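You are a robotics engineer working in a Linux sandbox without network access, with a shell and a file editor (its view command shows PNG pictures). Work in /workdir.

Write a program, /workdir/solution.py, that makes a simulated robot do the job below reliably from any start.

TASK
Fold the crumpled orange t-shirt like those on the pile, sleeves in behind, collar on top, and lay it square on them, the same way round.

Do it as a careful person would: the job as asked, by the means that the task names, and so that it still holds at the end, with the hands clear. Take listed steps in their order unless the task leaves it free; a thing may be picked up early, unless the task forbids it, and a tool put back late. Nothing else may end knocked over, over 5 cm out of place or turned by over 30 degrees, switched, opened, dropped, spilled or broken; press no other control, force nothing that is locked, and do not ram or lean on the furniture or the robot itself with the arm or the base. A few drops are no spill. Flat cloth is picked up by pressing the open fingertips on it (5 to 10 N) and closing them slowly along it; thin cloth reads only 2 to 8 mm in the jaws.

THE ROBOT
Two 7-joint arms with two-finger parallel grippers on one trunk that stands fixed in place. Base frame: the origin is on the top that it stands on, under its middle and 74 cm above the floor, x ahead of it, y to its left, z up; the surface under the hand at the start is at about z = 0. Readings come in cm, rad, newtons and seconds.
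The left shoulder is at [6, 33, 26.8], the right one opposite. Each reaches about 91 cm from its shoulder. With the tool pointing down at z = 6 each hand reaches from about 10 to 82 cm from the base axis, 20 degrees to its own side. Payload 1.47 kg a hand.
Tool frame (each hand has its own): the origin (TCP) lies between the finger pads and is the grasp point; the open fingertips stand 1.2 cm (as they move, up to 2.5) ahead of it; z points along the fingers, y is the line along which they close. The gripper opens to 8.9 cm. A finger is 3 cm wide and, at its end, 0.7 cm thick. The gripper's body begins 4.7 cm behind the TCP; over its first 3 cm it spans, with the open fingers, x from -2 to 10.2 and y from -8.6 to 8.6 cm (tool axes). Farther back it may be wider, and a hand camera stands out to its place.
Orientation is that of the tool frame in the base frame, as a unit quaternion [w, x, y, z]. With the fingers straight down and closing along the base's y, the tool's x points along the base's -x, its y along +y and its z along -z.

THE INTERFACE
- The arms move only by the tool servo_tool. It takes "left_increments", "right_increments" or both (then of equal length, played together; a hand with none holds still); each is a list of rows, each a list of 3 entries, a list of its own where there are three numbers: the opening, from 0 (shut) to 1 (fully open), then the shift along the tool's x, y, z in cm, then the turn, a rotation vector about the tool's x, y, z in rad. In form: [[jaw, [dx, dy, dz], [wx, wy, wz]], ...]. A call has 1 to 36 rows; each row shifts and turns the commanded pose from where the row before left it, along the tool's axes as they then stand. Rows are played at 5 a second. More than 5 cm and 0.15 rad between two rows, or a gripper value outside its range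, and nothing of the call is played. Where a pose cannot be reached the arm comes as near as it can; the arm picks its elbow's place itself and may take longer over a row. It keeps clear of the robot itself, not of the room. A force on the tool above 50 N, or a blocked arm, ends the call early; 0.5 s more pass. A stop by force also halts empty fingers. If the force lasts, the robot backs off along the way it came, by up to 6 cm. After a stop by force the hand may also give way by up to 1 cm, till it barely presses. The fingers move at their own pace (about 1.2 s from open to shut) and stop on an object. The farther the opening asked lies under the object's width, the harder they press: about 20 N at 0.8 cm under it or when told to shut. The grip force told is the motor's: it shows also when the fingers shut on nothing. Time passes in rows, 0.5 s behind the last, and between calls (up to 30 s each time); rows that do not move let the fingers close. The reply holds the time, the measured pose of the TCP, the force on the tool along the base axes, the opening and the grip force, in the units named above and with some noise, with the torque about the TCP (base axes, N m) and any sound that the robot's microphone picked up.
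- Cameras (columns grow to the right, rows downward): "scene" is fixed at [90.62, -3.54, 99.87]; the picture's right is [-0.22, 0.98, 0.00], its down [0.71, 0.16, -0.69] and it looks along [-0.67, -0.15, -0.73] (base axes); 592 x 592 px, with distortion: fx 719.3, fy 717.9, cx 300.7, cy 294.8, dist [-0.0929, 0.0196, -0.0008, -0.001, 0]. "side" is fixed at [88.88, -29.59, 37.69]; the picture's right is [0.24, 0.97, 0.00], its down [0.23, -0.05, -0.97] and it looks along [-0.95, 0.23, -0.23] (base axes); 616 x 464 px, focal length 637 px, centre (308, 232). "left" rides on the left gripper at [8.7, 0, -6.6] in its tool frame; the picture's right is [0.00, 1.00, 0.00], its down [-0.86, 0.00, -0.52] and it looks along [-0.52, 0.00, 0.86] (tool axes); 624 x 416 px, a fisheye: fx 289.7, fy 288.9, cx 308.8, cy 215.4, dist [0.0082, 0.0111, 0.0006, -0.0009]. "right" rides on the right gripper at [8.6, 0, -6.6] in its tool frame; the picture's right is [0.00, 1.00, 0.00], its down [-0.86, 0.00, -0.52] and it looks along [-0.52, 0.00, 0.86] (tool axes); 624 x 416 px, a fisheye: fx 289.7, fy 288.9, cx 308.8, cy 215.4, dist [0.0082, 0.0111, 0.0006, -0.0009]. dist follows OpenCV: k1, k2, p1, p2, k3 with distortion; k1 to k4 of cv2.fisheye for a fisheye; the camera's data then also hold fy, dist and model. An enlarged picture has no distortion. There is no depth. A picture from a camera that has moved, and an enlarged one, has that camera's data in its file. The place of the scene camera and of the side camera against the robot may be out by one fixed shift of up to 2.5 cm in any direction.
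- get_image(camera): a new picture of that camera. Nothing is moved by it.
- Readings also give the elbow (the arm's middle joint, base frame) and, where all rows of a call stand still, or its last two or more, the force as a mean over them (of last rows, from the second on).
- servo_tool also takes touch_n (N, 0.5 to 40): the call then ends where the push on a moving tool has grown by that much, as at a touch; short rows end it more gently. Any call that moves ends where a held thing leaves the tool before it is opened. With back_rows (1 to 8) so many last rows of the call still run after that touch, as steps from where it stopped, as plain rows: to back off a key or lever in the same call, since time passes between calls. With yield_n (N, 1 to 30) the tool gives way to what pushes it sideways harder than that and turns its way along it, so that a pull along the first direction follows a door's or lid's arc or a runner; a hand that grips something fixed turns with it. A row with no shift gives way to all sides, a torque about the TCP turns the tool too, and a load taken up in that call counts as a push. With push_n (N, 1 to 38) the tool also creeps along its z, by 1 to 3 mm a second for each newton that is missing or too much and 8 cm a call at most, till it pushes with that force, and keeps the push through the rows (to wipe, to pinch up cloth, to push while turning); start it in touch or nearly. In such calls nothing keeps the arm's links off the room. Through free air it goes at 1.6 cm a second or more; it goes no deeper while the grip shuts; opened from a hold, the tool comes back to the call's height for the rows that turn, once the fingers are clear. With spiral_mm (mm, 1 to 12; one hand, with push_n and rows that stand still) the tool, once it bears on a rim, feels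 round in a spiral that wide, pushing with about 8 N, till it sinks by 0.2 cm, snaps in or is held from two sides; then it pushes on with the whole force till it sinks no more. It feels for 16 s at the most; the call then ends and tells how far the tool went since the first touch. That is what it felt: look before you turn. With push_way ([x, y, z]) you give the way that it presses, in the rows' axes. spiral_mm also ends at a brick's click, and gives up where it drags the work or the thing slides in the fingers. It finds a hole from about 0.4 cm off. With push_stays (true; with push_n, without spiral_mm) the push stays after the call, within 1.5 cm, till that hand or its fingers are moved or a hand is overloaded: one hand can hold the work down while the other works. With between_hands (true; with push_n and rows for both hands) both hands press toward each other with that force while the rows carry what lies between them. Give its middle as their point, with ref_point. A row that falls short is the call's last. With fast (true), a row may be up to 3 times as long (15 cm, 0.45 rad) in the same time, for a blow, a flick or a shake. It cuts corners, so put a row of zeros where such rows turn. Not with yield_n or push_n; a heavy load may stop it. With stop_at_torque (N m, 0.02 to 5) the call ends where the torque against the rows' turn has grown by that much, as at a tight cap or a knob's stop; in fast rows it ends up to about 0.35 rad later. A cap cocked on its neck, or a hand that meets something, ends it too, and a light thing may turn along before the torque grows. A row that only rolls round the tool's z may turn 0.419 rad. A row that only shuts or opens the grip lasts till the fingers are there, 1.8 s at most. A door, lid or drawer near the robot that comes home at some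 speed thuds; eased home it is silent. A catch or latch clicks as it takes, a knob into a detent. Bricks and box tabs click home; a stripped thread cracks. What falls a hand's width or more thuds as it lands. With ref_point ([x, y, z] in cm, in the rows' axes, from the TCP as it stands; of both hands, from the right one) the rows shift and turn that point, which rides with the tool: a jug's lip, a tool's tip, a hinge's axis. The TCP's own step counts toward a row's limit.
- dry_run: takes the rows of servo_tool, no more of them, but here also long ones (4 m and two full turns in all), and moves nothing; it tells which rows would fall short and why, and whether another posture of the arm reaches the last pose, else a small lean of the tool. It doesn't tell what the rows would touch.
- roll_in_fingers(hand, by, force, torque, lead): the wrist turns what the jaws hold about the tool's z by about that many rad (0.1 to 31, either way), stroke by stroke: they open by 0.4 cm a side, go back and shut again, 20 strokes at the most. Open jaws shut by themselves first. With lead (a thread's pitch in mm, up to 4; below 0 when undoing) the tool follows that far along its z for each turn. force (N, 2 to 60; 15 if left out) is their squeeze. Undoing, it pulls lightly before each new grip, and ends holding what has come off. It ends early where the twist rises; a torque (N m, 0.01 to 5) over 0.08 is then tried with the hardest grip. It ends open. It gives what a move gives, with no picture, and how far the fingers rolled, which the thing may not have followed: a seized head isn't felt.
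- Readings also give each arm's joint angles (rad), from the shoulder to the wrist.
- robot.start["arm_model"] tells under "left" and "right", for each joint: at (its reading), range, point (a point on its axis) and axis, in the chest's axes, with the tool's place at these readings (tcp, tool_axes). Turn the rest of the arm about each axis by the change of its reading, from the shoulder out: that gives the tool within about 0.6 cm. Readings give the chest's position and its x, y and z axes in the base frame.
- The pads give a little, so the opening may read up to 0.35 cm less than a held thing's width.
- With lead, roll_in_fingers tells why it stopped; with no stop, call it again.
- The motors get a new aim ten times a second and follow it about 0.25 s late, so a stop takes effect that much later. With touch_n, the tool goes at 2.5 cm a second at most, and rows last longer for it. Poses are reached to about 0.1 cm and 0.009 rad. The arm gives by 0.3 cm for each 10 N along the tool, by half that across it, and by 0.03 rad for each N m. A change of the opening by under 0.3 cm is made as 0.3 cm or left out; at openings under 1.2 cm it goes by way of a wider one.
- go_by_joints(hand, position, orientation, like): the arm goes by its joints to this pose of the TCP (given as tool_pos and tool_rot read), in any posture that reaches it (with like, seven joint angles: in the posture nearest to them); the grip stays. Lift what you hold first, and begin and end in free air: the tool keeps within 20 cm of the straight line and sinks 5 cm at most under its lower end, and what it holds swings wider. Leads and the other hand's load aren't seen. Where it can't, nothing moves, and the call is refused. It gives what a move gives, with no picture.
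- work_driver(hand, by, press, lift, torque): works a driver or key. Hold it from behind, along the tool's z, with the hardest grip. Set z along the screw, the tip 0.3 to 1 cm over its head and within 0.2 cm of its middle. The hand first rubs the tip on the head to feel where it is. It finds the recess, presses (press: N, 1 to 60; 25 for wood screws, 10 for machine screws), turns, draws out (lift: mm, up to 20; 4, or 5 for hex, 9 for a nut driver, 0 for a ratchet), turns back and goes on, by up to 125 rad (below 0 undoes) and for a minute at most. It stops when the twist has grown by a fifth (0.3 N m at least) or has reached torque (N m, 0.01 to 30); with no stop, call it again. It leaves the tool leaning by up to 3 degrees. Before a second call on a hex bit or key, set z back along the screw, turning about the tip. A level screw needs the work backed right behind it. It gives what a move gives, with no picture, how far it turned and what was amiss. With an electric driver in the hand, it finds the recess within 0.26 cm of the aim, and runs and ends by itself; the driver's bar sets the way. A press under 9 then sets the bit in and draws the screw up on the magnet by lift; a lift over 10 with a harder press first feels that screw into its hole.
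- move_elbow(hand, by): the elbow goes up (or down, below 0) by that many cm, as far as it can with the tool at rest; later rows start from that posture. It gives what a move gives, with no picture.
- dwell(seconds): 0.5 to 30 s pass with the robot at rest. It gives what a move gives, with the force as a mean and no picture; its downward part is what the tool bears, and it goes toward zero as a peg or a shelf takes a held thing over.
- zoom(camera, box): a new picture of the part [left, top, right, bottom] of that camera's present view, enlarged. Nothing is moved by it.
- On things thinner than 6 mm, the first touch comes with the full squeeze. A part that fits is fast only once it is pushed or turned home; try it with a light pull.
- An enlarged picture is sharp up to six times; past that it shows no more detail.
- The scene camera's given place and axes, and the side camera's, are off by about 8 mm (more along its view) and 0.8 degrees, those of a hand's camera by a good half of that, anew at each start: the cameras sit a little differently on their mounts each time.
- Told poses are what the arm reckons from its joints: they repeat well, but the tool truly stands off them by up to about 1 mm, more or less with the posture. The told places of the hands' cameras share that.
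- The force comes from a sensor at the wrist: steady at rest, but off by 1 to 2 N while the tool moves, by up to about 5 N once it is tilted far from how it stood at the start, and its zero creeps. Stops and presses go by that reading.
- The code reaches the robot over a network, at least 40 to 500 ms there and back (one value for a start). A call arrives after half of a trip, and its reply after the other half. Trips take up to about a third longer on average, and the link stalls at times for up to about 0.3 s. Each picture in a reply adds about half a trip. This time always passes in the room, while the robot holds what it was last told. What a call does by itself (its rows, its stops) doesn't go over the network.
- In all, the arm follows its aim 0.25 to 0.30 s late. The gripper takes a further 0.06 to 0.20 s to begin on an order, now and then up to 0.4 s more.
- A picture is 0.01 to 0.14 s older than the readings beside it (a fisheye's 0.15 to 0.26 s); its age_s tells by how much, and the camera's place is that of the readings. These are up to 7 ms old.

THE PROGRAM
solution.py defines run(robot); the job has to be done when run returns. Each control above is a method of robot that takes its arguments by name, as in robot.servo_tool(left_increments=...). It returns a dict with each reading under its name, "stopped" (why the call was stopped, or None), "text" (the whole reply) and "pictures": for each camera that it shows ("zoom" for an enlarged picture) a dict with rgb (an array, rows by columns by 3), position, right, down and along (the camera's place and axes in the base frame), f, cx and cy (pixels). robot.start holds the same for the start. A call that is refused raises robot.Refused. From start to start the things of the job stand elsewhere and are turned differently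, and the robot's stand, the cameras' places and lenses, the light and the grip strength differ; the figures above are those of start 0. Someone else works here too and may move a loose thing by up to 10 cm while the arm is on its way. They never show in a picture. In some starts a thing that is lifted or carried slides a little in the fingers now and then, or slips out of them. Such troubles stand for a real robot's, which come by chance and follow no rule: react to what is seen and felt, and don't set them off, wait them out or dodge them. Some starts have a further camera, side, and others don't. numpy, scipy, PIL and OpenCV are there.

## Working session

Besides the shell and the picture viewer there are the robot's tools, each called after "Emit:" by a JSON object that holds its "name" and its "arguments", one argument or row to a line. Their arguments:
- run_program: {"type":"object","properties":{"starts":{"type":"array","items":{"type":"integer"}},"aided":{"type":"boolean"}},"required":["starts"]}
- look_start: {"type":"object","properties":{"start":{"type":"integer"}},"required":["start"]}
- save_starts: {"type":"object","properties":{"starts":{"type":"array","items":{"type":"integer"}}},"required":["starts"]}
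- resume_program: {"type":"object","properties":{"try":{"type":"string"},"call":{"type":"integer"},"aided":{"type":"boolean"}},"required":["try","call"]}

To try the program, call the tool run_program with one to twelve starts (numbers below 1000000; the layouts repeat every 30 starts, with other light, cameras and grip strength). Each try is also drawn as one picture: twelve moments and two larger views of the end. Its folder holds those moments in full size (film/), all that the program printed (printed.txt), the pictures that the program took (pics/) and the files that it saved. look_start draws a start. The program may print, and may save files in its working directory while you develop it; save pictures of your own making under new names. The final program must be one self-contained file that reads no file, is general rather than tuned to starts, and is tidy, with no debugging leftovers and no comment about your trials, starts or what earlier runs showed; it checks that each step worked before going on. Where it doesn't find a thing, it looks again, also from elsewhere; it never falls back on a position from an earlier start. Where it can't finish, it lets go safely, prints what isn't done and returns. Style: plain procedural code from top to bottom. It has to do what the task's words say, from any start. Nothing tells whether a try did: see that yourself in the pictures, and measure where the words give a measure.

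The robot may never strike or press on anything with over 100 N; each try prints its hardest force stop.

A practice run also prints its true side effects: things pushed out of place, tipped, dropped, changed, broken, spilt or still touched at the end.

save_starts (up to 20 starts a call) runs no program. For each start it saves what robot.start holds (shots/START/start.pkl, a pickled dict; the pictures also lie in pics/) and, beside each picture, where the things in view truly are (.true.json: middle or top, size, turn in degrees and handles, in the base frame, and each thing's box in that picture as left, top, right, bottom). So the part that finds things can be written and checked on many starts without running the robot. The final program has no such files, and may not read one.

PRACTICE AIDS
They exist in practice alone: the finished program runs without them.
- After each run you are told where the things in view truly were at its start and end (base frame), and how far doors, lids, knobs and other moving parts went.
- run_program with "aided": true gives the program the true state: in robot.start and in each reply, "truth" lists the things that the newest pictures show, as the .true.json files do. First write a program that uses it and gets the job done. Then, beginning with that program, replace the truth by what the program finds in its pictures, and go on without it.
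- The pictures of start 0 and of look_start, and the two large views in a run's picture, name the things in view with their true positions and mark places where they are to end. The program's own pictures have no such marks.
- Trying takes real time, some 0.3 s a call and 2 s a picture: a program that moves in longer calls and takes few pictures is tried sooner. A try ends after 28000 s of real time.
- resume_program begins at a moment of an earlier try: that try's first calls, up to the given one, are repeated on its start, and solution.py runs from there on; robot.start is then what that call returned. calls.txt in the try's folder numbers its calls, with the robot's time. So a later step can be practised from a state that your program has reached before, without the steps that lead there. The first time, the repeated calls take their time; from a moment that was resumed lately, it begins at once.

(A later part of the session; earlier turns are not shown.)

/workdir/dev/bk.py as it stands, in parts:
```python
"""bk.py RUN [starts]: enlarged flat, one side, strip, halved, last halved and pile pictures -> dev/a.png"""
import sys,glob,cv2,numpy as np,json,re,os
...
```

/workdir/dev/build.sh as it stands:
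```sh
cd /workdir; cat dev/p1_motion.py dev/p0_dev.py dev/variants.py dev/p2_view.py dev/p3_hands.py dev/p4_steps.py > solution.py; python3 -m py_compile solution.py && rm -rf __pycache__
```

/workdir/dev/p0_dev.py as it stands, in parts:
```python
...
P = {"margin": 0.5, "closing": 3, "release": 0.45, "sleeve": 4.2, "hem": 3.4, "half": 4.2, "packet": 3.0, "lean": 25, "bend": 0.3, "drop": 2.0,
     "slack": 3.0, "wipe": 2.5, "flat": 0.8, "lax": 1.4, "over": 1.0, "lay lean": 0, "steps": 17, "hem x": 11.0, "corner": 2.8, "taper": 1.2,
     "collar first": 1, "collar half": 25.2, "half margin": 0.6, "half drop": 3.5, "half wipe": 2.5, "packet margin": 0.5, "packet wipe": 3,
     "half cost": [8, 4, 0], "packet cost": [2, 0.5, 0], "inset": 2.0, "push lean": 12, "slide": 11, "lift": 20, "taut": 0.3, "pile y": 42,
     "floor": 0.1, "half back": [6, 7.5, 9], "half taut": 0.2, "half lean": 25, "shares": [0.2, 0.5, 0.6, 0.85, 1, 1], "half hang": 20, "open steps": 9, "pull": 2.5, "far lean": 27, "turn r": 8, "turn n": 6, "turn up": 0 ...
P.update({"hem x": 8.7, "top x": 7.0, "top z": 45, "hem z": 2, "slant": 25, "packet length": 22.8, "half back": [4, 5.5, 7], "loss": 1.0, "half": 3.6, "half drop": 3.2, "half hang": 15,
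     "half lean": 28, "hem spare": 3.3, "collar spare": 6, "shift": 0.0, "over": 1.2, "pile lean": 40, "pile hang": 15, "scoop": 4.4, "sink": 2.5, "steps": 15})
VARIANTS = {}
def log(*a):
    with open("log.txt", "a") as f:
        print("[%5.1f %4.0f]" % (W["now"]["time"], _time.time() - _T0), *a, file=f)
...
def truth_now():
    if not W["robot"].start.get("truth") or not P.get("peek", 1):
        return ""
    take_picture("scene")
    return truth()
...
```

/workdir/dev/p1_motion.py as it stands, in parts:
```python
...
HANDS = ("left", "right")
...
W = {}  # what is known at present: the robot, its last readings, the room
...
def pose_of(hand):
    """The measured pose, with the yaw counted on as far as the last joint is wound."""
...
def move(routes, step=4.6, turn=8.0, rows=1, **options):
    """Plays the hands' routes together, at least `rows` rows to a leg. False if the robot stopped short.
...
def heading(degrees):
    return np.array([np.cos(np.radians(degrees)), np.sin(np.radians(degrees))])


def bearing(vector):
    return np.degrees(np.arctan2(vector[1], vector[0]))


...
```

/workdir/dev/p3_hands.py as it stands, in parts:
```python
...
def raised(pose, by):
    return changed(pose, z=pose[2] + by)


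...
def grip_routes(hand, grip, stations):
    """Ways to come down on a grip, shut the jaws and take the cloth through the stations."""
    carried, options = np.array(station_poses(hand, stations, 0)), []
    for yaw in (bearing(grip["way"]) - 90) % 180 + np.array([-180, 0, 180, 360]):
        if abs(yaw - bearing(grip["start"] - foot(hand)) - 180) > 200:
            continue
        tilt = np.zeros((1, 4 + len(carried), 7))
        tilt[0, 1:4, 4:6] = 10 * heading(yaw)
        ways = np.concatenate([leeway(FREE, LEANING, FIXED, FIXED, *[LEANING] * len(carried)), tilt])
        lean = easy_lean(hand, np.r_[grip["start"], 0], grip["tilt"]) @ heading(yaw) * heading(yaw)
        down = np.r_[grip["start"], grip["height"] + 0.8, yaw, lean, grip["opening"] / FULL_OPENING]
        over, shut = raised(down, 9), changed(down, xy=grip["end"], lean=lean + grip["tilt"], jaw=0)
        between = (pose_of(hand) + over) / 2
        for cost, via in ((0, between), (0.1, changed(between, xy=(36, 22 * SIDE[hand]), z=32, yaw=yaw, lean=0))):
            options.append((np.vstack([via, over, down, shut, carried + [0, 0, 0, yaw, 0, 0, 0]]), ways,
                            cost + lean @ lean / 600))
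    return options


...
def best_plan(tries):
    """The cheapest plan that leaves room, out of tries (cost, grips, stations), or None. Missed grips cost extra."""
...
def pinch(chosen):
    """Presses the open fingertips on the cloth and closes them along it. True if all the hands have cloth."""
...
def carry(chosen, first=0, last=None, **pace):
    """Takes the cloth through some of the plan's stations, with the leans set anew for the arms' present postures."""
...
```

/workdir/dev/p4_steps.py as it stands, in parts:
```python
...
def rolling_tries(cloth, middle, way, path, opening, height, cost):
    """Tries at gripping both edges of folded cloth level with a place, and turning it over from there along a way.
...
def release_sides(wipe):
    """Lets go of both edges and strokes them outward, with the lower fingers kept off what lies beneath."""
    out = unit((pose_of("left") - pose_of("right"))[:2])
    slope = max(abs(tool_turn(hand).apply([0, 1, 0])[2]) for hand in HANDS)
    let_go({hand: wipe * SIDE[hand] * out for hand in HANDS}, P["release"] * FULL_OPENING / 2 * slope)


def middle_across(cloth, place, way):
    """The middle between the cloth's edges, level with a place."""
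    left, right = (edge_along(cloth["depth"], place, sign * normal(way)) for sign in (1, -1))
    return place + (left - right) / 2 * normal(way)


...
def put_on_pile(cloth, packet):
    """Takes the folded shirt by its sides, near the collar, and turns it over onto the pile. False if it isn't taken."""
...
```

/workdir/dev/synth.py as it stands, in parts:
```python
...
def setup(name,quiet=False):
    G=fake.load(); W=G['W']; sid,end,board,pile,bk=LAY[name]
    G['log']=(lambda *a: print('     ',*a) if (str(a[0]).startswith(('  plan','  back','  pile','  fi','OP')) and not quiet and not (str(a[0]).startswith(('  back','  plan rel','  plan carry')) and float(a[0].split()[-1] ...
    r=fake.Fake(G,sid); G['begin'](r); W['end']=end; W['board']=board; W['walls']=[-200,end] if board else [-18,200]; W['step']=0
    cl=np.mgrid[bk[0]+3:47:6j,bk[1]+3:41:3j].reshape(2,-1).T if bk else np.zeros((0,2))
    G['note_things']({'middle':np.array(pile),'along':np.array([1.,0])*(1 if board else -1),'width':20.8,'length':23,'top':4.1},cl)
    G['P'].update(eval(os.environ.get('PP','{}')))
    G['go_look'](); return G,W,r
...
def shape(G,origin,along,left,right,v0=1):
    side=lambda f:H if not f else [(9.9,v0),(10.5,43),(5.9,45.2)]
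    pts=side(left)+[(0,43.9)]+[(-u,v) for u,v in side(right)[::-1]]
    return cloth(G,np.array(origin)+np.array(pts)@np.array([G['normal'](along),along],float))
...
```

```bash
cd /workdir; (python3 dev/synth.py po A32 A42 B53 > /tmp/o1 2>&1 &  python3 dev/synth.py p B58 B63 B63b > /tmp/o2 2>&1; wait); cat /tmp/o1 /tmp/o2 | grep -v "first fold" | cut -c1-200
```

```text
A32 (np.float64(-45.0), np.float64(20.5))
  hem [ 5.7 -1.3] along [ 1.   -0.08]
None
        plan ['left', 'right'] room 2.9 cost 0.5 it1 bend 0.5  tilts [0, 0]
   place-2 True open cpu 1.2 sim 25.7 miss 0.0 q6 0.25 q3 2.4
        plan ['left', 'right'] room 2.9 cost 0.4 it1 bend 0.3  tilts [0, 0]
   place2 True open cpu 1.0 sim 26.1 miss 0.0 q6 0.28 q3 2.3
      OP draw_out
        plan ['right'] room 2.7 cost 0.7 it1 bend 0.5  tilts [4]
   off True open cpu 0.9 sim 23.2 miss 0.0 q6 0.51 q3 1.0
A42 (np.float64(-45.0), np.float64(30.5))
  hem [5.7 0. ] along [1. 0.]
None
        plan ['left', 'right'] room -16.0 cost 38.1 it0 bend 0.0 Lreach -16.0@4 Ljoints 0.6@12 Rjoints 1.9@12 Rwalls -0.1@6 tilts [0, 0]
        plan ['left', 'right'] room -2.6 cost 13.6 it1 bend 2.3 Ljoints -2.6@2 Rwalls 2.0@6 tilts [3, 0]
        plan ['left', 'right'] room -16.0 cost 40.2 it0 bend 0.0 Lreach -16.0@4 Ljoints 0.6@12 Rjoints 1.9@12 Rwalls 0.0@6 tilts [0, 0]
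        plan ['left', 'right'] room -2.6 cost 15.7 it1 bend 2.3 Ljoints -2.6@2 Rwalls 2.1@6 tilts [3, 0]
   place-2 False open cpu 6.1 sim 1.3 miss 0.0 q6 2.04 q3 0.0
        plan ['left', 'right'] room 2.5 cost 1.2 it1 bend 0.2  tilts [0, 0]
   place2 True open cpu 1.1 sim 26.5 miss 0.0 q6 0.28 q3 2.3
      OP draw_out
        plan ['right'] room -2.3 cost 12.2 it4 bend 9.7 Rjoints 1.2@5 Rmast 1.6@4 = -2.3@5 tilts [19]
        plan ['right'] room -43.9 cost 94.1 it0 bend 0.0 Rreach -43.9@1 = -4.5@0 tilts [7]
        plan ['right'] room -2.7 cost 12.8 it2 bend 2.2 = -2.7@4 tilts [25]
        plan ['right'] room -65.4 cost 137.6 it0 bend 0.0 Rreach -65.4@3 Rjoints -51.4@7 Rself 2.0@7 Rmast -1.8@3 Rtable -15.7@7 = -5.7@3 tilts [9]
        plan ['right'] room -2.3 cost 12.7 it1 bend 0.9 Rjoints 1.4@4 = -2.3@4 tilts [27]
        plan ['right'] room -76.9 cost 161.5 it0 bend 0.0 Rreach -76.9@2 Rjoints 1.5@2 Rtable 1.7@2 Rthings 0.1@2 = -5.1@1 tilts [14]
        plan ['right'] room -2.6 cost 13.9 it2 bend 3.4 = -2.6@4 tilts [21]
        plan ['right'] room -38.2 cost 84.2 it0 bend 0.0 Rreach -38.2@1 = -3.8@4 tilts [4]
        plan ['left'] room 2.6 cost 3.0 it2 bend 1.3  tilts [10]
   off True open cpu 14.9 sim 25.0 miss 0.0 q6 0.87 q3 1.6
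B53 (np.float64(-45.0), np.float64(22.45))
  hem [52.  -3.1] along [-1.  0.]
[ 28.7 -42. ]
        plan ['left', 'right'] room 1.1 cost 6.5 it5 bend 24.7 Ljoints 1.1@3 Lself 1.8@3 Rjoints 1.9@3 Rself 1.1@3 = 1.3@0 tilts [10, 23]
        plan ['left', 'right'] room -1.5 cost 12.1 it1 bend 5.8 Ljoints -1.5@3 Lself 0.6@3 Lmast -0.2@2 Rjoints 1.6@3 Rself -0.0@3 = 0.7@9 tilts [4, 15]
        plan ['left', 'right'] room 0.4 cost 11.3 it7 bend 37.5 Ljoints 0.8@3 Lself 2.0@3 Rjoints 0.5@3 Rself 0.4@3 Rmast 0.9@2 Rwalls 1.6@0 tilts [11, 29]
        plan ['left', 'right'] room -1.9 cost 17.4 it6 bend 31.7 Ljoints -1.9@3 Lself 1.1@3 Lmast 1.3@2 Rjoints 0.3@3 Rself 0.2@3 Rmast 1.1@2 Rwalls 1.5@0 tilts [2, 29]
   place-2 True open cpu 16.8 sim 27.3 miss 0.0 q6 0.14 q3 1.9
        plan ['left', 'right'] room -3.8 cost 13.8 it1 bend 2.2 Lreach -1.7@3 Ljoints -3.0@3 Lmast 0.4@2 Rjoints -1.8@3 Rself -3.8@3 = -0.2@9 tilts [1, 12]
        plan ['left', 'right'] room -3.1 cost 15.5 it3 bend 10.4 Ljoints -1.9@3 Lself 0.7@3 Lmast -1.4@2 Rjoints -2.5@0 Rself -3.1@3 = 1.9@9 tilts [2, 15]
        plan ['left', 'right'] room -4.8 cost 18.3 it2 bend 4.7 Lreach -4.3@4 Ljoints -2.3@3 Lmast 0.4@2 Rjoints -3.7@3 Rself -4.8@3 Rmast 1.6@2 = 0.4@9 tilts [1, 15]
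        plan ['left', 'right'] room -2.2 cost 17.7 it6 bend 31.8 Lreach -1.5@3 Ljoints -1.7@3 Lself 0.6@3 Lmast -1.2@2 Rself -2.2@3 Rmast -1.1@2 = -1.4@0 tilts [3, 37]
   place2 False open cpu 9.8 sim 1.3 miss 0.0 q6 2.04 q3 0.0
      OP draw_out
        plan ['right'] room 4.0 cost 0.1 it0 bend 0.0  tilts [0]
   off True open cpu 0.7 sim 20.6 miss 0.0 q6 0.46 q3 0.9
B58 (np.float64(-40.5), np.float64(26.2))
  hem [54.8  0. ] along [-1.  0.]
[ 31. -42.]
        plan ['left', 'right'] room -0.6 cost 7.8 it1 bend 2.0 Ljoints -0.0@3 Lself -0.6@3 Rself 1.0@3 = 0.2@9 tilts [2, 10]
        plan ['left', 'right'] room 0.4 cost 8.2 it7 bend 7.8 Lreach 2.2@3 Ljoints 0.4@3 Lself 0.8@3 tilts [14, 12]
        plan ['left', 'right'] room -1.7 cost 12.2 it3 bend 4.5 Ljoints 0.9@3 Lself 1.2@3 Rreach -0.0@3 Rjoints -1.7@3 Rself 1.1@3 tilts [5, 5]
        plan ['left', 'right'] room -0.8 cost 12.9 it5 bend 8.9 Lreach 1.2@3 Ljoints 0.1@3 Lself -0.4@3 Rreach -0.8@3 Rjoints -0.3@3 Rself 0.0@3 tilts [14, 4]
   place-2 True open cpu 14.9 sim 28.7 miss 0.0 q6 0.15 q3 1.0
        plan ['left', 'right'] room 0.0 cost 7.7 it3 bend 13.0 Ljoints 0.3@3 Lself 2.1@3 Rjoints 0.0@3 Rself 0.5@3 = 1.2@0 tilts [5, 20]
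        plan ['left', 'right'] room 1.0 cost 9.7 it5 bend 31.3 Ljoints 1.6@3 Lself 2.2@3 Rjoints 1.0@3 Rself 1.9@0 tilts [5, 26]
        plan ['left', 'right'] room -1.1 cost 11.9 it6 bend 11.0 Ljoints 0.5@3 Lself 2.0@3 Rjoints -1.1@3 Rself -1.0@3 = 1.9@9 tilts [7, 12]
        plan ['left', 'right'] room -3.0 cost 17.7 it4 bend 9.4 Ljoints 0.9@4 Rjoints -2.3@3 Rself -3.0@3 Rmast 0.7@2 tilts [3, 5]
   place2 True open cpu 15.3 sim 29.5 miss 0.0 q6 0.19 q3 1.8
B63 (np.float64(-45.0), np.float64(21.2))
  hem [59.  -4.3] along [-1.  0.]
[ 31. -42.]
        plan ['left', 'right'] room 0.2 cost 10.4 it8 bend 43.6 Lreach 1.2@8 Ljoints 0.2@11 tilts [56, 12]
        plan ['left', 'right'] room -1.6 cost 12.2 it1 bend 4.8 Lreach -1.1@3 Ljoints -1.6@3 = 1.6@8 tilts [0, 13]
        plan ['left', 'right'] room -1.3 cost 15.4 it7 bend 45.8 Ljoints -1.3@3 Rjoints 1.7@1 Rself 1.0@3 = 2.2@1 tilts [50, 25]
        plan ['left', 'right'] room -1.7 cost 14.4 it4 bend 7.7 Ljoints -1.7@3 Rjoints 1.0@3 Rself -1.2@3 = 1.6@8 tilts [0, 3]
   place-2 False open cpu 17.4 sim 1.3 miss 0.0 q6 2.04 q3 0.2
        plan ['left', 'right'] room 1.1 cost 6.5 it7 bend 17.1 Ljoints 1.1@3 Lself 1.5@3 tilts [9, 20]
        plan ['left', 'right'] room -1.7 cost 12.4 it1 bend 2.7 Ljoints -1.7@3 Lself 2.1@3 Lmast 1.5@3 Rself 2.1@3 = 0.6@11 tilts [4, 17]
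        plan ['left', 'right'] room 1.3 cost 8.4 it7 bend 26.5 Ljoints 1.3@3 Lself 1.9@3 Rself 1.6@3 tilts [10, 33]
        plan ['left', 'right'] room -1.8 cost 15.0 it4 bend 9.5 Ljoints -1.7@3 Lmast 1.8@3 Rjoints -1.8@3 Rself -1.4@3 = 1.4@0 tilts [3, 27]
   place2 True open cpu 18.6 sim 30.5 miss 0.0 q6 0.17 q3 1.0
B63b (np.float64(-40.5), np.float64(27.400000000000002))
  hem [59.  0.] along [-1.  0.]
[ 31. -42.]
        plan ['left', 'right'] room 1.4 cost 5.4 it8 bend 18.3 Ljoints 1.7@3 Lself 1.4@3 = 2.2@11 tilts [11, 4]
        plan ['left', 'right'] room -0.1 cost 8.9 it1 bend 2.2 Lreach 0.2@3 Ljoints -0.1@3 Lself 1.3@3 Rself 2.0@3 = -0.1@9 tilts [8, 8]
        plan ['left', 'right'] room 1.1 cost 7.5 it7 bend 13.1 Ljoints 1.4@3 Lself 1.1@3 tilts [7, 12]
   place-2 True open cpu 15.5 sim 30.5 miss 0.0 q6 0.23 q3 1.1
        plan ['left', 'right'] room 2.4 cost 2.0 it2 bend 3.4  tilts [9, 11]
   place2 True open cpu 1.9 sim 30.1 miss 0.3 q6 0.40 q3 2.5
```

```bash
cd /workdir; ls runs | tr '\n' ' '; echo; grep -l "halved" runs/*/log.txt | tr '\n' ' '; echo; sed -n '/^def turn_packet/,/^def place_in/p' dev/p4_029.py | head -70
```

```text
003_start0 004_start0 004_start27 004_start28 004_start3 005_start12 006_start0 006_start10 006_start19 006_start2 006_start20 006_start21 006_start23 006_start27 006_start3 006_start6 006_start7 006_start8 007_start0 007_start12 007_start13 007_start14 007_start20 007_start23 007_start27 007_start3 007_start4 007_start5 007_start6 007_start7 008_start27 009_start27 010_start27 011_start27 012_start27 013_start27 014_start27 015_start19 015_start4 015_start5 015_start6 016_start19 016_start4 016_start5 016_start6 017_start27 018_start27 019_start27 020_start27 021_start27 022_start27 023_start27 024_start27 025_start27 026_start27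 027_start27 028_start27 029_start0 029_start11 029_start13 029_start15 029_start19 029_start2 029_start31 029_start33 029_start34 029_start36 029_start44 029_start5 
runs/009_start27/log.txt runs/010_start27/log.txt runs/011_start27/log.txt runs/012_start27/log.txt runs/013_start27/log.txt runs/014_start27/log.txt runs/017_start27/log.txt runs/018_start27/log.txt runs/019_start27/log.txt runs/020_start27/log.txt runs/021_start27/log.txt runs/022_start27/log.txt runs/023_start27/log.txt runs/024_start27/log.txt runs/025_start27/log.txt runs/026_start27/log.txt runs/027_start27/log.txt runs/028_start27/log.txt runs/029_start11/log.txt runs/029_start19/log.txt runs/029_start2/log.txt runs/029_start31/log.txt runs/029_start44/log.txt 
def turn_packet(packet, turn):
    """Turns the folded shirt on the table, and slides it to the middle, under the open fingertips of both hands."""
    goal, options = np.array([min(34, W["end"] - 21), middle_for(36)]), {hand: [] for hand in HANDS}
    shares = np.linspace(0, 1, 5)
    for hand in HANDS:
        first = 90 * SIDE[hand] - turn / 2
        tilts = np.zeros((len(shares), 8, 7))
        for k, share in enumerate(shares):
            tilts[k, 2 + k, 4:6] = 10 * heading(first + share * turn)
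        for yaw in first % 180 + np.array([-180, 0, 180, 360]):
            sweep = []
            for share in shares:
                out = heading(first + share * turn)
                place = (1 - share) * packet["middle"] + share * goal + P["turn r"] * out
                sweep.append(np.r_[place, 2.4, yaw + share * turn, (13 + 22 * out[0]) * out, 0.9])
            route = [changed((pose_of(hand) + sweep[0]) / 2, z=28), raised(sweep[0], 9), *sweep, raised(sweep[-1], 9)]
            ways = np.concatenate([leeway(FREE, LEANING, *[FIXED] * len(shares), LEANING), tilts])
            options[hand].append((route, ways, abs(yaw - pose_of(hand)[3]) / 400))
    chosen = choose(options)
    log("  plan turn %.1f" % chosen["room"], chosen["explain"])  #DEV
    routes = chosen["routes"]
    if chosen["room"] < 0.3 or not move({hand: routes[hand][:2] for hand in HANDS}, step=9, turn=16, fast=True):
        return False
    move({hand: routes[hand][2] for hand in HANDS}, step=4)
    move({hand: pose_of(hand) for hand in HANDS}, rows=6, push_n=P["turn n"])
    move({hand: [changed(pose, z=pose_of(hand)[2] + P["turn up"]) for pose in routes[hand][2:7]] for hand in HANDS}, step=2, turn=6)
    move({hand: routes[hand][7] for hand in HANDS})
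    return True


def moving_tries(cloth, packet, fold_at, along, level):
    """Tries at taking the folded shirt by its sides, near the collar, and laying it on a level with its fold at a place."""
    back, tries = -packet["along"], []
    free = min(W["shirt"]["length"] - packet["length"] - P["hem spare"], packet["length"] - 6.5)
    log("  free", free, W["shirt"]["length"], packet["length"])  #DEV
    start = packet["middle"] + (edge_along(cloth["depth"], packet["middle"], back) - free) * back
    least = (bearing(along) - bearing(packet["along"]) + 180) % 360 - 180
    end, last = fold_at + free * along, bearing(along * np.sign(along[0]))
    for turn in (least, least - 360 * np.sign(least))[:1 + (abs(least) > 120)]:
        first, high = last - turn, level + free + 8
        grips = side_grips(cloth, start, heading(90 + first), P["scoop"], 1.3)
        left, right = (grips[hand]["end"] for hand in HANDS)
        middle, width = (left + right) / 2, np.linalg.norm(left - right) + P["taut"]
        hang, over = middle + 0.5 * free * back, fold_at - P["over"] * along
        path = [(*(middle + 0.1 * free * back), 0.55 * free, first, 0), (*hang, high - 3, first + 0.1 * turn, 0),
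                (32, 0.75 * hang[1] + 0.25 * over[1], high, first + 0.7 * turn, 0), (*over, high - 2, last, 0),
                (*over, level + free + 1, last, 0), (*(end - 0.85 * free * along), level + 2 + 0.8 * free, last, 0),
                (*(end - 0.4 * free * along), level + 2.5 + 0.45 * free, last, 0), (*end, level + 3, last, 0)]
        stations = level_stations(path, width, -first)
        leans = [P["hang lean"]] * 8 if along[0] < 0 else [0, 0, 10, 20, 18, 5, -12, -P["far lean"]]
        for hand in HANDS:
            for station, (_, _, _, angle, _), lean in zip(stations[hand], path, leans):
                station[4:] = 18 * SIDE[hand] * heading(90 + angle) + lean * heading(angle)
        tries.append((abs(turn) / 180, grips, stations))
    return tries


def put_on_pile(cloth, packet):
    """Lays the folded shirt on the pile and strokes its sides out. False if it can't be taken."""
    pile = W["pile"]
    fold_at = pile["middle"] - pile["length"] / 2 * pile["along"]
    chosen = best_plan(moving_tries(cloth, packet, fold_at, pile["along"], pile["top"]))
    if chosen is None:
        return False
    held = pinch(chosen)
    laid = held and carry(chosen, 0, 4, step=4) and carry(chosen, 4, step=2.5)
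    if laid:
        move({hand: raised(pose_of(hand), -2) for hand in HANDS}, step=0.5, touch_n=2)
        log("on pile", truth_now())  #DEV
    elif held:
```

```bash
cd /workdir; python3 - <<'EOF'
import glob,cv2,numpy as np,re
ims=[]
for d in sorted(glob.glob('runs/0*')):
    try: L=open(d+'/log.txt').read()
    except: continue
    if 'on pile' not in L and 'placed' not in L: continue
    fs=sorted(glob.glob(d+'/v*pile*.png'))
    hs=sorted(glob.glob(d+'/v*halved*.png'))
    row=[]
    for f in (hs[-1:]+fs[-1:]):
        im=cv2.imread(f); im=cv2.copyMakeBorder(im,0,max(0,250-im.shape[0]),0,max(0,290-im.shape[1]),0)[:250,20:270].copy(); cv2.putText(im,d[5:],(2,12),0,.45,(255,0,0),1); ims.append(im)
    print(d,len(hs),len(fs))
while len(ims)%8: ims.append(ims[0]*0)
cv2.imwrite('dev/a.png',np.vstack([np.hstack(ims[i:i+8]) for i in range(0,len(ims),8)]))
EOF
```

```text
runs/010_start27 1 1
runs/011_start27 1 1
runs/012_start27 1 1
runs/013_start27 1 1
runs/014_start27 1 1
runs/017_start27 1 1
runs/020_start27 1 1
runs/023_start27 1 1
runs/024_start27 1 1
runs/026_start27 1 1
runs/029_start11 3 7
runs/029_start19 3 7
runs/029_start2 1 3
runs/029_start31 1 3
runs/029_start44 1 3
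```

View /workdir/dev/a.png

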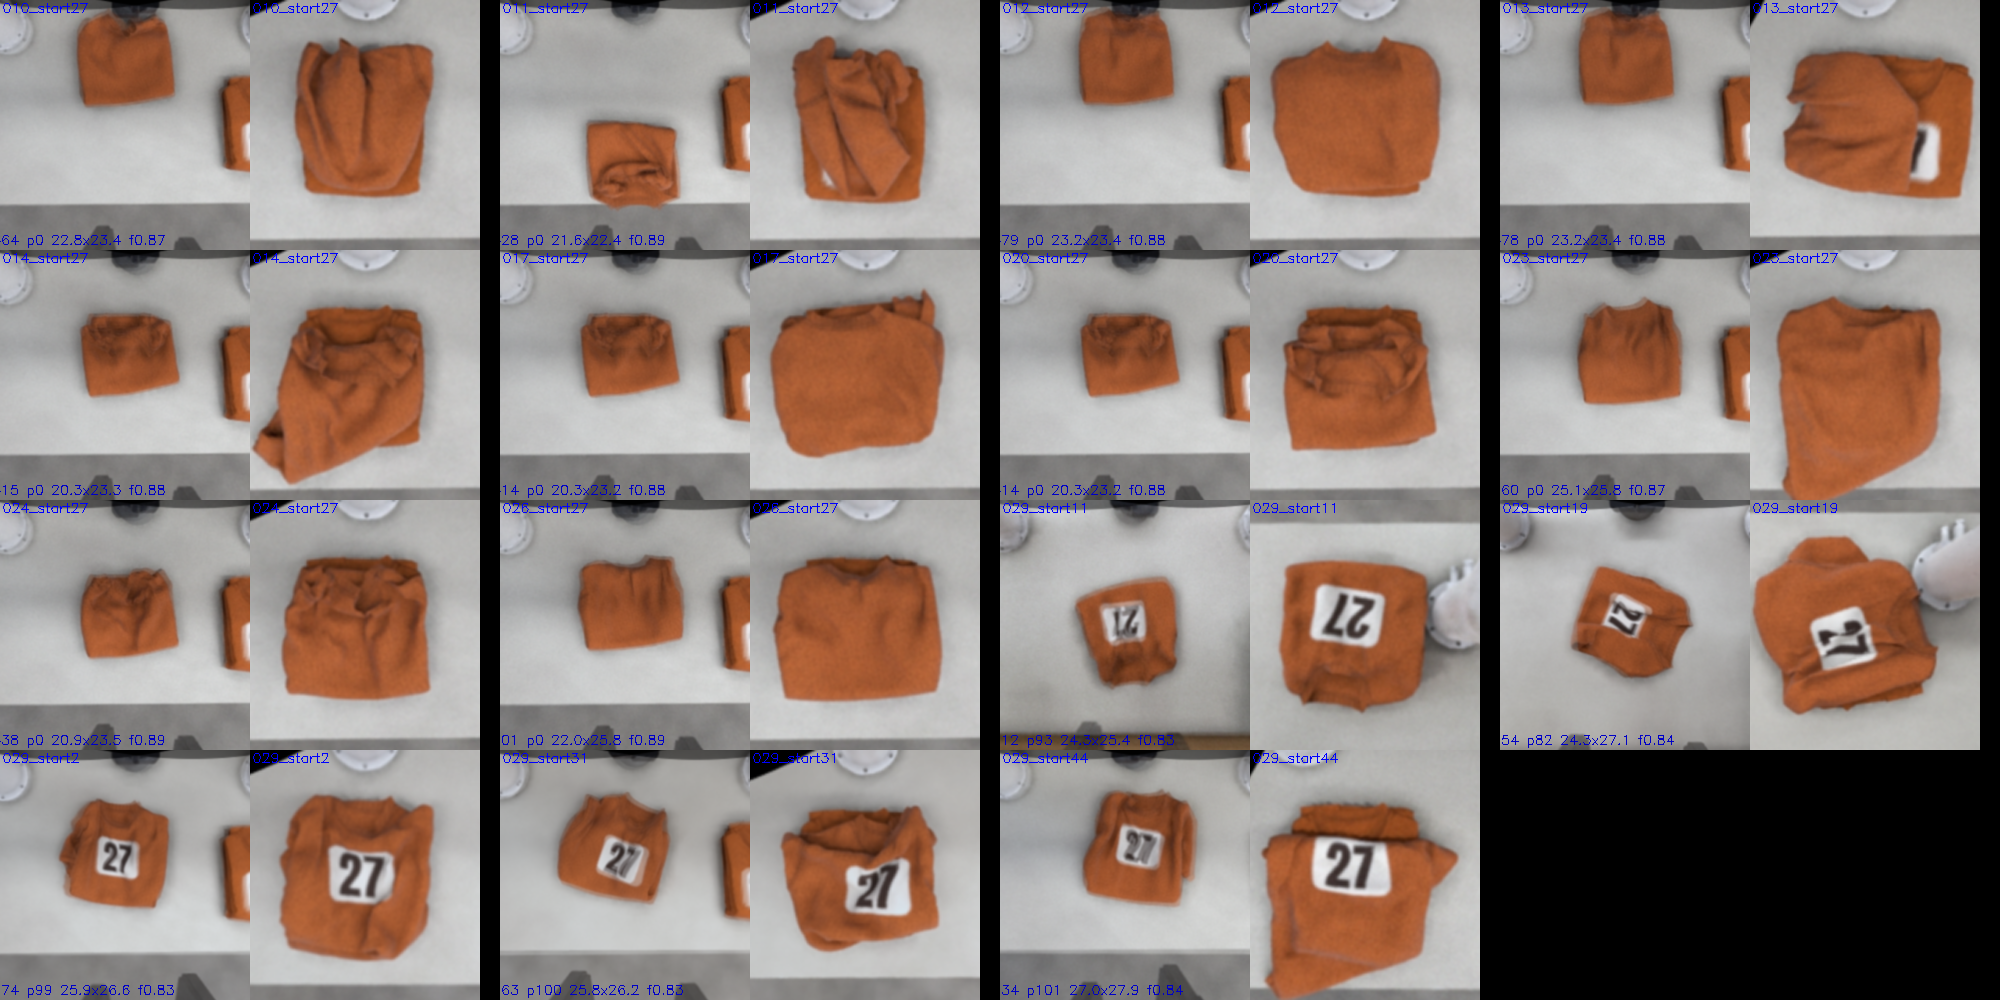

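```bash
cd /workdir; ls runs/012_start27 | head -30; for r in 012 017; do echo "== $r"; f=$(ls runs/${r}_start27/*.py 2>/dev/null | head -1); [ -n "$f" ] && sed -n '/^def put_on_pile/,/^def [a-z]/p' $f | cut -c1-190 | head -48; grep -a "^RESUME" $f | cut -c1-300; done
```

```text
calls.txt
film
film.png
log.txt
pics
printed.txt
solution.py
state01.pkl
v01_halved.png
v02_pile.png
== 012
def put_on_pile(cloth, packet):
    """Lays the folded shirt on the pile. False if it can't be taken."""
    pile, packet = W["pile"], dict(packet, along=-packet["along"])
    fold_at = pile["middle"] - (packet["length"] + pile["length"]) / 4 * pile["along"]
    chosen = best_plan(moving_tries(cloth, packet, fold_at, pile["along"], pile["top"], pile["top"]))
    if chosen:
        move_packet(chosen)
    return chosen is not None


def fits(box, width, length):
RESUME = {'any face': 1, 'steps': 1, 'force': 1, 'pile look': 0, 'end look': 0}
== 017
def put_on_pile(cloth, packet):
    """Lays the folded shirt on the pile and strokes its corners out. False if it can't be taken."""
    pile, packet = W["pile"], dict(packet, along=-packet["along"])
    fold_at = pile["middle"] - pile["length"] / 2 * pile["along"]
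    chosen = best_plan(moving_tries(cloth, packet, fold_at, pile["along"], pile["top"]))
    if chosen is None:
        return False
    if pinch(chosen) and carry(chosen, 0, 4, step=4):
        log("over pile", truth_now())  #DEV
        if carry(chosen, 4, step=2.5):
            move({hand: raised(pose_of(hand), -2) for hand in HANDS}, step=0.5, touch_n=2)
            log("on pile", truth_now())  #DEV
    turned = {hand: pose_of(hand)[3] - chosen["routes"][hand][3][3] for hand in HANDS}
    let_go({hand: -P["packet wipe"] * heading(bearing(chosen["grips"][hand]["way"]) + turned[hand]) for hand in HANDS})
    return True


def place_in_reach(pile):
RESUME = {'any face': 1, 'steps': 1, 'force': 1, 'pile look': 0, 'end look': 0}
```

```bash
cd /workdir; python3 - <<'EOF'
s=open('dev/p4_steps.py').read()
a=s.index('def put_on_pile'); b=s.index('def place_in_reach')
s=s[:a]+'''def put_on_pile(cloth, packet):
    """Takes the folded shirt by its sides, near one end, and turns it over onto the pile. False if it isn't taken."""
    pile, sign = W["pile"], P["grip end"]
    way, onward = -sign * packet["along"], sign * pile["along"]
    free = min(W["hem half"] - P["hem spare"], packet["length"] - P["collar spare"]) if sign > 0 else packet["length"] - P["crease spare"]
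    start = middle_across(cloth, packet["middle"] + (packet["length"] / 2 - free) * way, way)
    turn, level = (bearing(onward) - bearing(way) + 180) % 360 - 180, pile["top"]
    end = pile["middle"] + (free - packet["length"] / 2 + P["shift"]) * onward
    over, high = end - (free + P["over"]) * onward, level + free + 6
    log("  free %.1f of %.1f" % (free, packet["length"]), "turn", turn)  #DEV
    lean = P["pile lean"]
    path = [(*(start + 0.2 * free * way), 0.55 * free + 1, 0, 0.15, 30, 0), (*(start + 0.75 * free * way), free + 1, 0, 0.45, lean, 0),
            (*(start + 0.9 * free * way), high, 0, 0.5, lean, 0), (max(over[0], 28), 0.5 * (start[1] + over[1]), high, turn / 2, 0.5, lean, 0),
            (*over, high - 2, turn, 0.5, lean, 0), (*over, level + free + 1.5, turn, 0.55, lean, 0),
            (*(end - 0.8 * free * onward), level + 0.82 * free + 1.5, turn, 0.7, lean, 10),
            (*(end - 0.35 * free * onward), level + 0.45 * free + 2.5, turn, 0.95, lean, P["pile hang"]),
            (*end, level + 4, turn, 1, lean, P["pile hang"])]
    chosen = best_plan(rolling_tries(cloth, start, way, path, P["scoop"], 1.3, 0))
    if chosen is None:
        return False
    log("  rolls", [(chosen["routes"][hand][-1, 3] - chosen["routes"][hand][3, 3]).round() for hand in HANDS], [chosen["routes"][hand][-1, 4:6].round() for hand in HANDS])  #DEV
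    held = pinch(chosen)
    if held and carry(chosen, 0, 5, step=3.5) and not W["slipped"]:
        log("over pile", truth_now())  #DEV
        if carry(chosen, 5, step=2.5):
            move({hand: raised(pose_of(hand), -P["sink"]) for hand in HANDS}, step=0.5, touch_n=2)
            log("on pile", truth_now())  #DEV
    elif held:
        move({hand: chosen["routes"][hand][6:2:-1] for hand in HANDS}, step=3)
    release_sides(P["packet wipe"])
    return held


'''+s[b:]
open('dev/p4_steps.py','w').write(s)
s=open('dev/p3_hands.py').read()
s=s.replace('''        tilt = np.zeros((1, 4 + len(carried), 7))
        tilt[0, 1:4, 4:6] = 10 * heading(yaw)
''','''        tilt = np.zeros((2, 4 + len(carried), 7))
        tilt[0, 1:4, 4:6], tilt[1, 4:, 3] = 10 * heading(yaw), carried[:, 3] / 20
''')
open('dev/p3_hands.py','w').write(s)
s=open('dev/p0_dev.py').read()
s=s.replace('"sink": 2.5,','"sink": 2.5, "grip end": -1, "crease spare": 4.2, "pile y": 33,')
open('dev/p0_dev.py','w').write(s)
s=open('dev/synth.py').read()
s=s.replace("'  fi','OP'","'  fi','OP','  rolls'")
open('dev/synth.py','w').write(s)
EOF
sh dev/build.sh; (python3 dev/synth.py p A32 A42 B53 > /tmp/o1 2>&1 &  python3 dev/synth.py p B58 B63 B63b > /tmp/o2 2>&1; wait); cat /tmp/o1 /tmp/o2 | grep -v "first fold" | cut -c1-200;  PP='{"grip end":1}' python3 dev/synth.py p A32 A42 | cut -c1-200
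```

```text
A32 (np.float64(-45.0), np.float64(20.5))
  hem [ 5.7 -1.3] along [ 1.   -0.08]
None
        plan ['left', 'right'] room 1.8 cost 2.9 it3 bend 3.3 Lwalls 2.2@8 Rmast 1.8@12 tilts [1, 0]
        rolls [np.float64(184.0), np.float64(-175.0)] [array([-15.,  40.]), array([ -4., -52.])]
   place-2 True open cpu 2.2 sim 29.1 miss 0.0 q6 0.21 q3 2.2
        plan ['left', 'right'] room 0.6 cost 5.0 it1 bend 1.3 Rjoints 1.8@11 Rmast 0.6@12 tilts [1, 0]
        plan ['left', 'right'] room 2.1 cost 4.4 it6 bend 4.9 Rmast 2.1@11 tilts [9, 0]
        plan ['left', 'right'] room 1.4 cost 5.7 it2 bend 4.4 Lwalls 2.1@8 Rmast 1.4@12 Rwalls 2.2@7 tilts [2, 5]
        rolls [np.float64(159.0), np.float64(-175.0)] [array([-15.,  40.]), array([ -3., -47.])]
   place2 True open cpu 8.4 sim 28.9 miss 0.0 q6 0.26 q3 2.2
A42 (np.float64(-45.0), np.float64(30.5))
  hem [5.7 0. ] along [1. 0.]
None
        plan ['left', 'right'] room -2.4 cost 13.5 it6 bend 27.0 Rjoints -2.4@3 tilts [0, 48]
        plan ['left', 'right'] room -2.4 cost 15.6 it6 bend 27.0 Lwalls 2.1@8 Rjoints -2.4@3 tilts [5, 48]
        plan ['left', 'right'] room -3.7 cost 16.0 it7 bend 4.6 Rjoints -3.7@3 tilts [0, 18]
        plan ['left', 'right'] room -3.7 cost 18.1 it7 bend 4.7 Rjoints -3.7@3 tilts [9, 17]
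   place-2 False open cpu 21.4 sim 1.3 miss 0.0 q6 2.04 q3 0.0
        plan ['left', 'right'] room -4.2 cost 15.1 it2 bend 5.8 Rjoints -1.3@12 Rmast -4.2@10 = 0.5@9 tilts [0, 0]
        plan ['left', 'right'] room -4.0 cost 18.6 it7 bend 24.0 Lreach -0.1@3 Ljoints 1.8@3 Rmast -4.0@11 = 1.7@10 tilts [3, 2]
        plan ['left', 'right'] room -4.2 cost 18.6 it5 bend 19.5 Rreach -4.2@3 Rjoints 0.7@12 Rmast -4.2@11 Rwalls 2.0@7 = 1.7@9 tilts [0, 1]
        plan ['left', 'right'] room -4.0 cost 20.0 it5 bend 17.4 Lreach -3.8@3 Ljoints 1.6@3 Rreach -3.0@3 Rjoints -0.1@12 Rmast -4.0@10 = 2.0@9 tilts [2, 1]
   place2 False open cpu 13.9 sim 1.3 miss 0.0 q6 2.04 q3 0.0
B53 (np.float64(-45.0), np.float64(22.45))
  hem [52.  -3.1] along [-1.  0.]
[ 28.7 -33. ]
        plan ['left', 'right'] room 2.8 cost 1.1 it3 bend 4.8  tilts [3, 1]
        rolls [np.float64(-182.0), np.float64(177.0)] [array([18., 36.]), array([ 20., -23.])]
   place-2 True open cpu 1.7 sim 26.3 miss 0.0 q6 0.28 q3 1.4
        plan ['left', 'right'] room 2.9 cost 1.3 it4 bend 8.0  tilts [2, 7]
        rolls [np.float64(-184.0), np.float64(172.0)] [array([19., 36.]), array([ 19., -20.])]
   place2 True open cpu 1.8 sim 26.9 miss 0.0 q6 0.28 q3 1.4
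B58 (np.float64(-40.5), np.float64(26.2))
  hem [54.8  0. ] along [-1.  0.]
[ 31. -33.]
        plan ['left', 'right'] room 2.6 cost 1.6 it3 bend 7.7  tilts [0, 0]
        rolls [np.float64(-180.0), np.float64(175.0)] [array([19., 37.]), array([ 16., -17.])]
   place-2 True open cpu 2.3 sim 26.7 miss 0.0 q6 0.26 q3 1.6
        plan ['left', 'right'] room 2.7 cost 2.2 it7 bend 14.3  tilts [0, 2]
        rolls [np.float64(-184.0), np.float64(172.0)] [array([16., 36.]), array([ 19., -23.])]
   place2 True open cpu 3.5 sim 26.9 miss 0.0 q6 0.28 q3 1.4
B63 (np.float64(-45.0), np.float64(21.2))
  hem [59.  -4.3] along [-1.  0.]
[ 31. -33.]
        plan ['left', 'right'] room 2.4 cost 1.9 it2 bend 6.2  tilts [3, 5]
        rolls [np.float64(-180.0), np.float64(174.0)] [array([20., 33.]), array([ 14., -20.])]
   place-2 True open cpu 1.9 sim 26.9 miss 0.0 q6 0.18 q3 2.1
        plan ['left', 'right'] room 2.8 cost 0.8 it4 bend 3.0  tilts [3, 1]
        rolls [np.float64(-180.0), np.float64(177.0)] [array([18., 35.]), array([ 20., -24.])]
   place2 True open cpu 2.6 sim 26.7 miss 0.0 q6 0.26 q3 1.4
B63b (np.float64(-40.5), np.float64(27.400000000000002))
  hem [59.  0.] along [-1.  0.]
[ 31. -33.]
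        plan ['left', 'right'] room 1.5 cost 3.2 it0 bend 0.0 Ljoints 1.5@12 Rjoints 1.5@3 Rself 2.1@4 = 1.5@6 tilts [0, 0]
        rolls [np.float64(-180.0), np.float64(180.0)] [array([15., 40.]), array([ 15., -40.])]
   place-2 True open cpu 2.6 sim 26.7 miss 0.0 q6 0.07 q3 2.4
        plan ['left', 'right'] room 2.7 cost 1.6 it2 bend 9.5  tilts [0, 0]
        rolls [np.float64(-180.0), np.float64(174.0)] [array([19., 35.]), array([ 14., -18.])]
   place2 True open cpu 4.0 sim 26.9 miss 0.0 q6 0.25 q3 1.7
A32 (np.float64(-45.0), np.float64(20.5))
  hem [ 5.7 -1.3] along [ 1.   -0.08]
None
        plan ['left', 'right'] room 2.9 cost 0.5 it1 bend 0.5  tilts [0, 0]
        rolls [np.float64(-176.0), np.float64(184.0)] [array([17., 40.]), array([ 20., -34.])]
   place-2 True open cpu 1.4 sim 25.7 miss 0.1 q6 0.25 q3 2.4
        plan ['left', 'right'] room 2.9 cost 0.4 it1 bend 0.3  tilts [0, 0]
        rolls [np.float64(-176.0), np.float64(184.0)] [array([17., 40.]), array([ 20., -34.])]
   place2 True open cpu 1.1 sim 26.1 miss 0.0 q6 0.28 q3 2.3
A42 (np.float64(-45.0), np.float64(30.5))
  hem [5.7 0. ] along [1. 0.]
None
        plan ['left', 'right'] room -9.5 cost 25.1 it0 bend 0.0 Lreach -9.5@4 Ljoints 0.7@12 Rjoints 1.9@12 Rwalls -0.1@6 tilts [0, 0]
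        plan ['left', 'right'] room -2.6 cost 13.5 it1 bend 2.2 Ljoints -2.6@2 Rwalls 2.1@6 tilts [3, 0]
        plan ['left', 'right'] room -9.5 cost 27.2 it0 bend 0.0 Lreach -9.5@4 Ljoints 0.7@12 Rjoints 1.8@12 Rwalls 0.1@6 tilts [0, 0]
        plan ['left', 'right'] room -2.6 cost 15.5 it1 bend 2.2 Ljoints -2.6@2 Rwalls 2.2@6 tilts [3, 0]
   place-2 False open cpu 6.1 sim 1.3 miss 0.0 q6 2.04 q3 0.0
        plan ['left', 'right'] room 2.6 cost 0.9 it1 bend 0.2  tilts [0, 0]
        rolls [np.float64(-179.0), np.float64(180.0)] [array([16., 39.]), array([ 17., -36.])]
   place2 True open cpu 1.1 sim 26.5 miss 0.0 q6 0.28 q3 2.3
```

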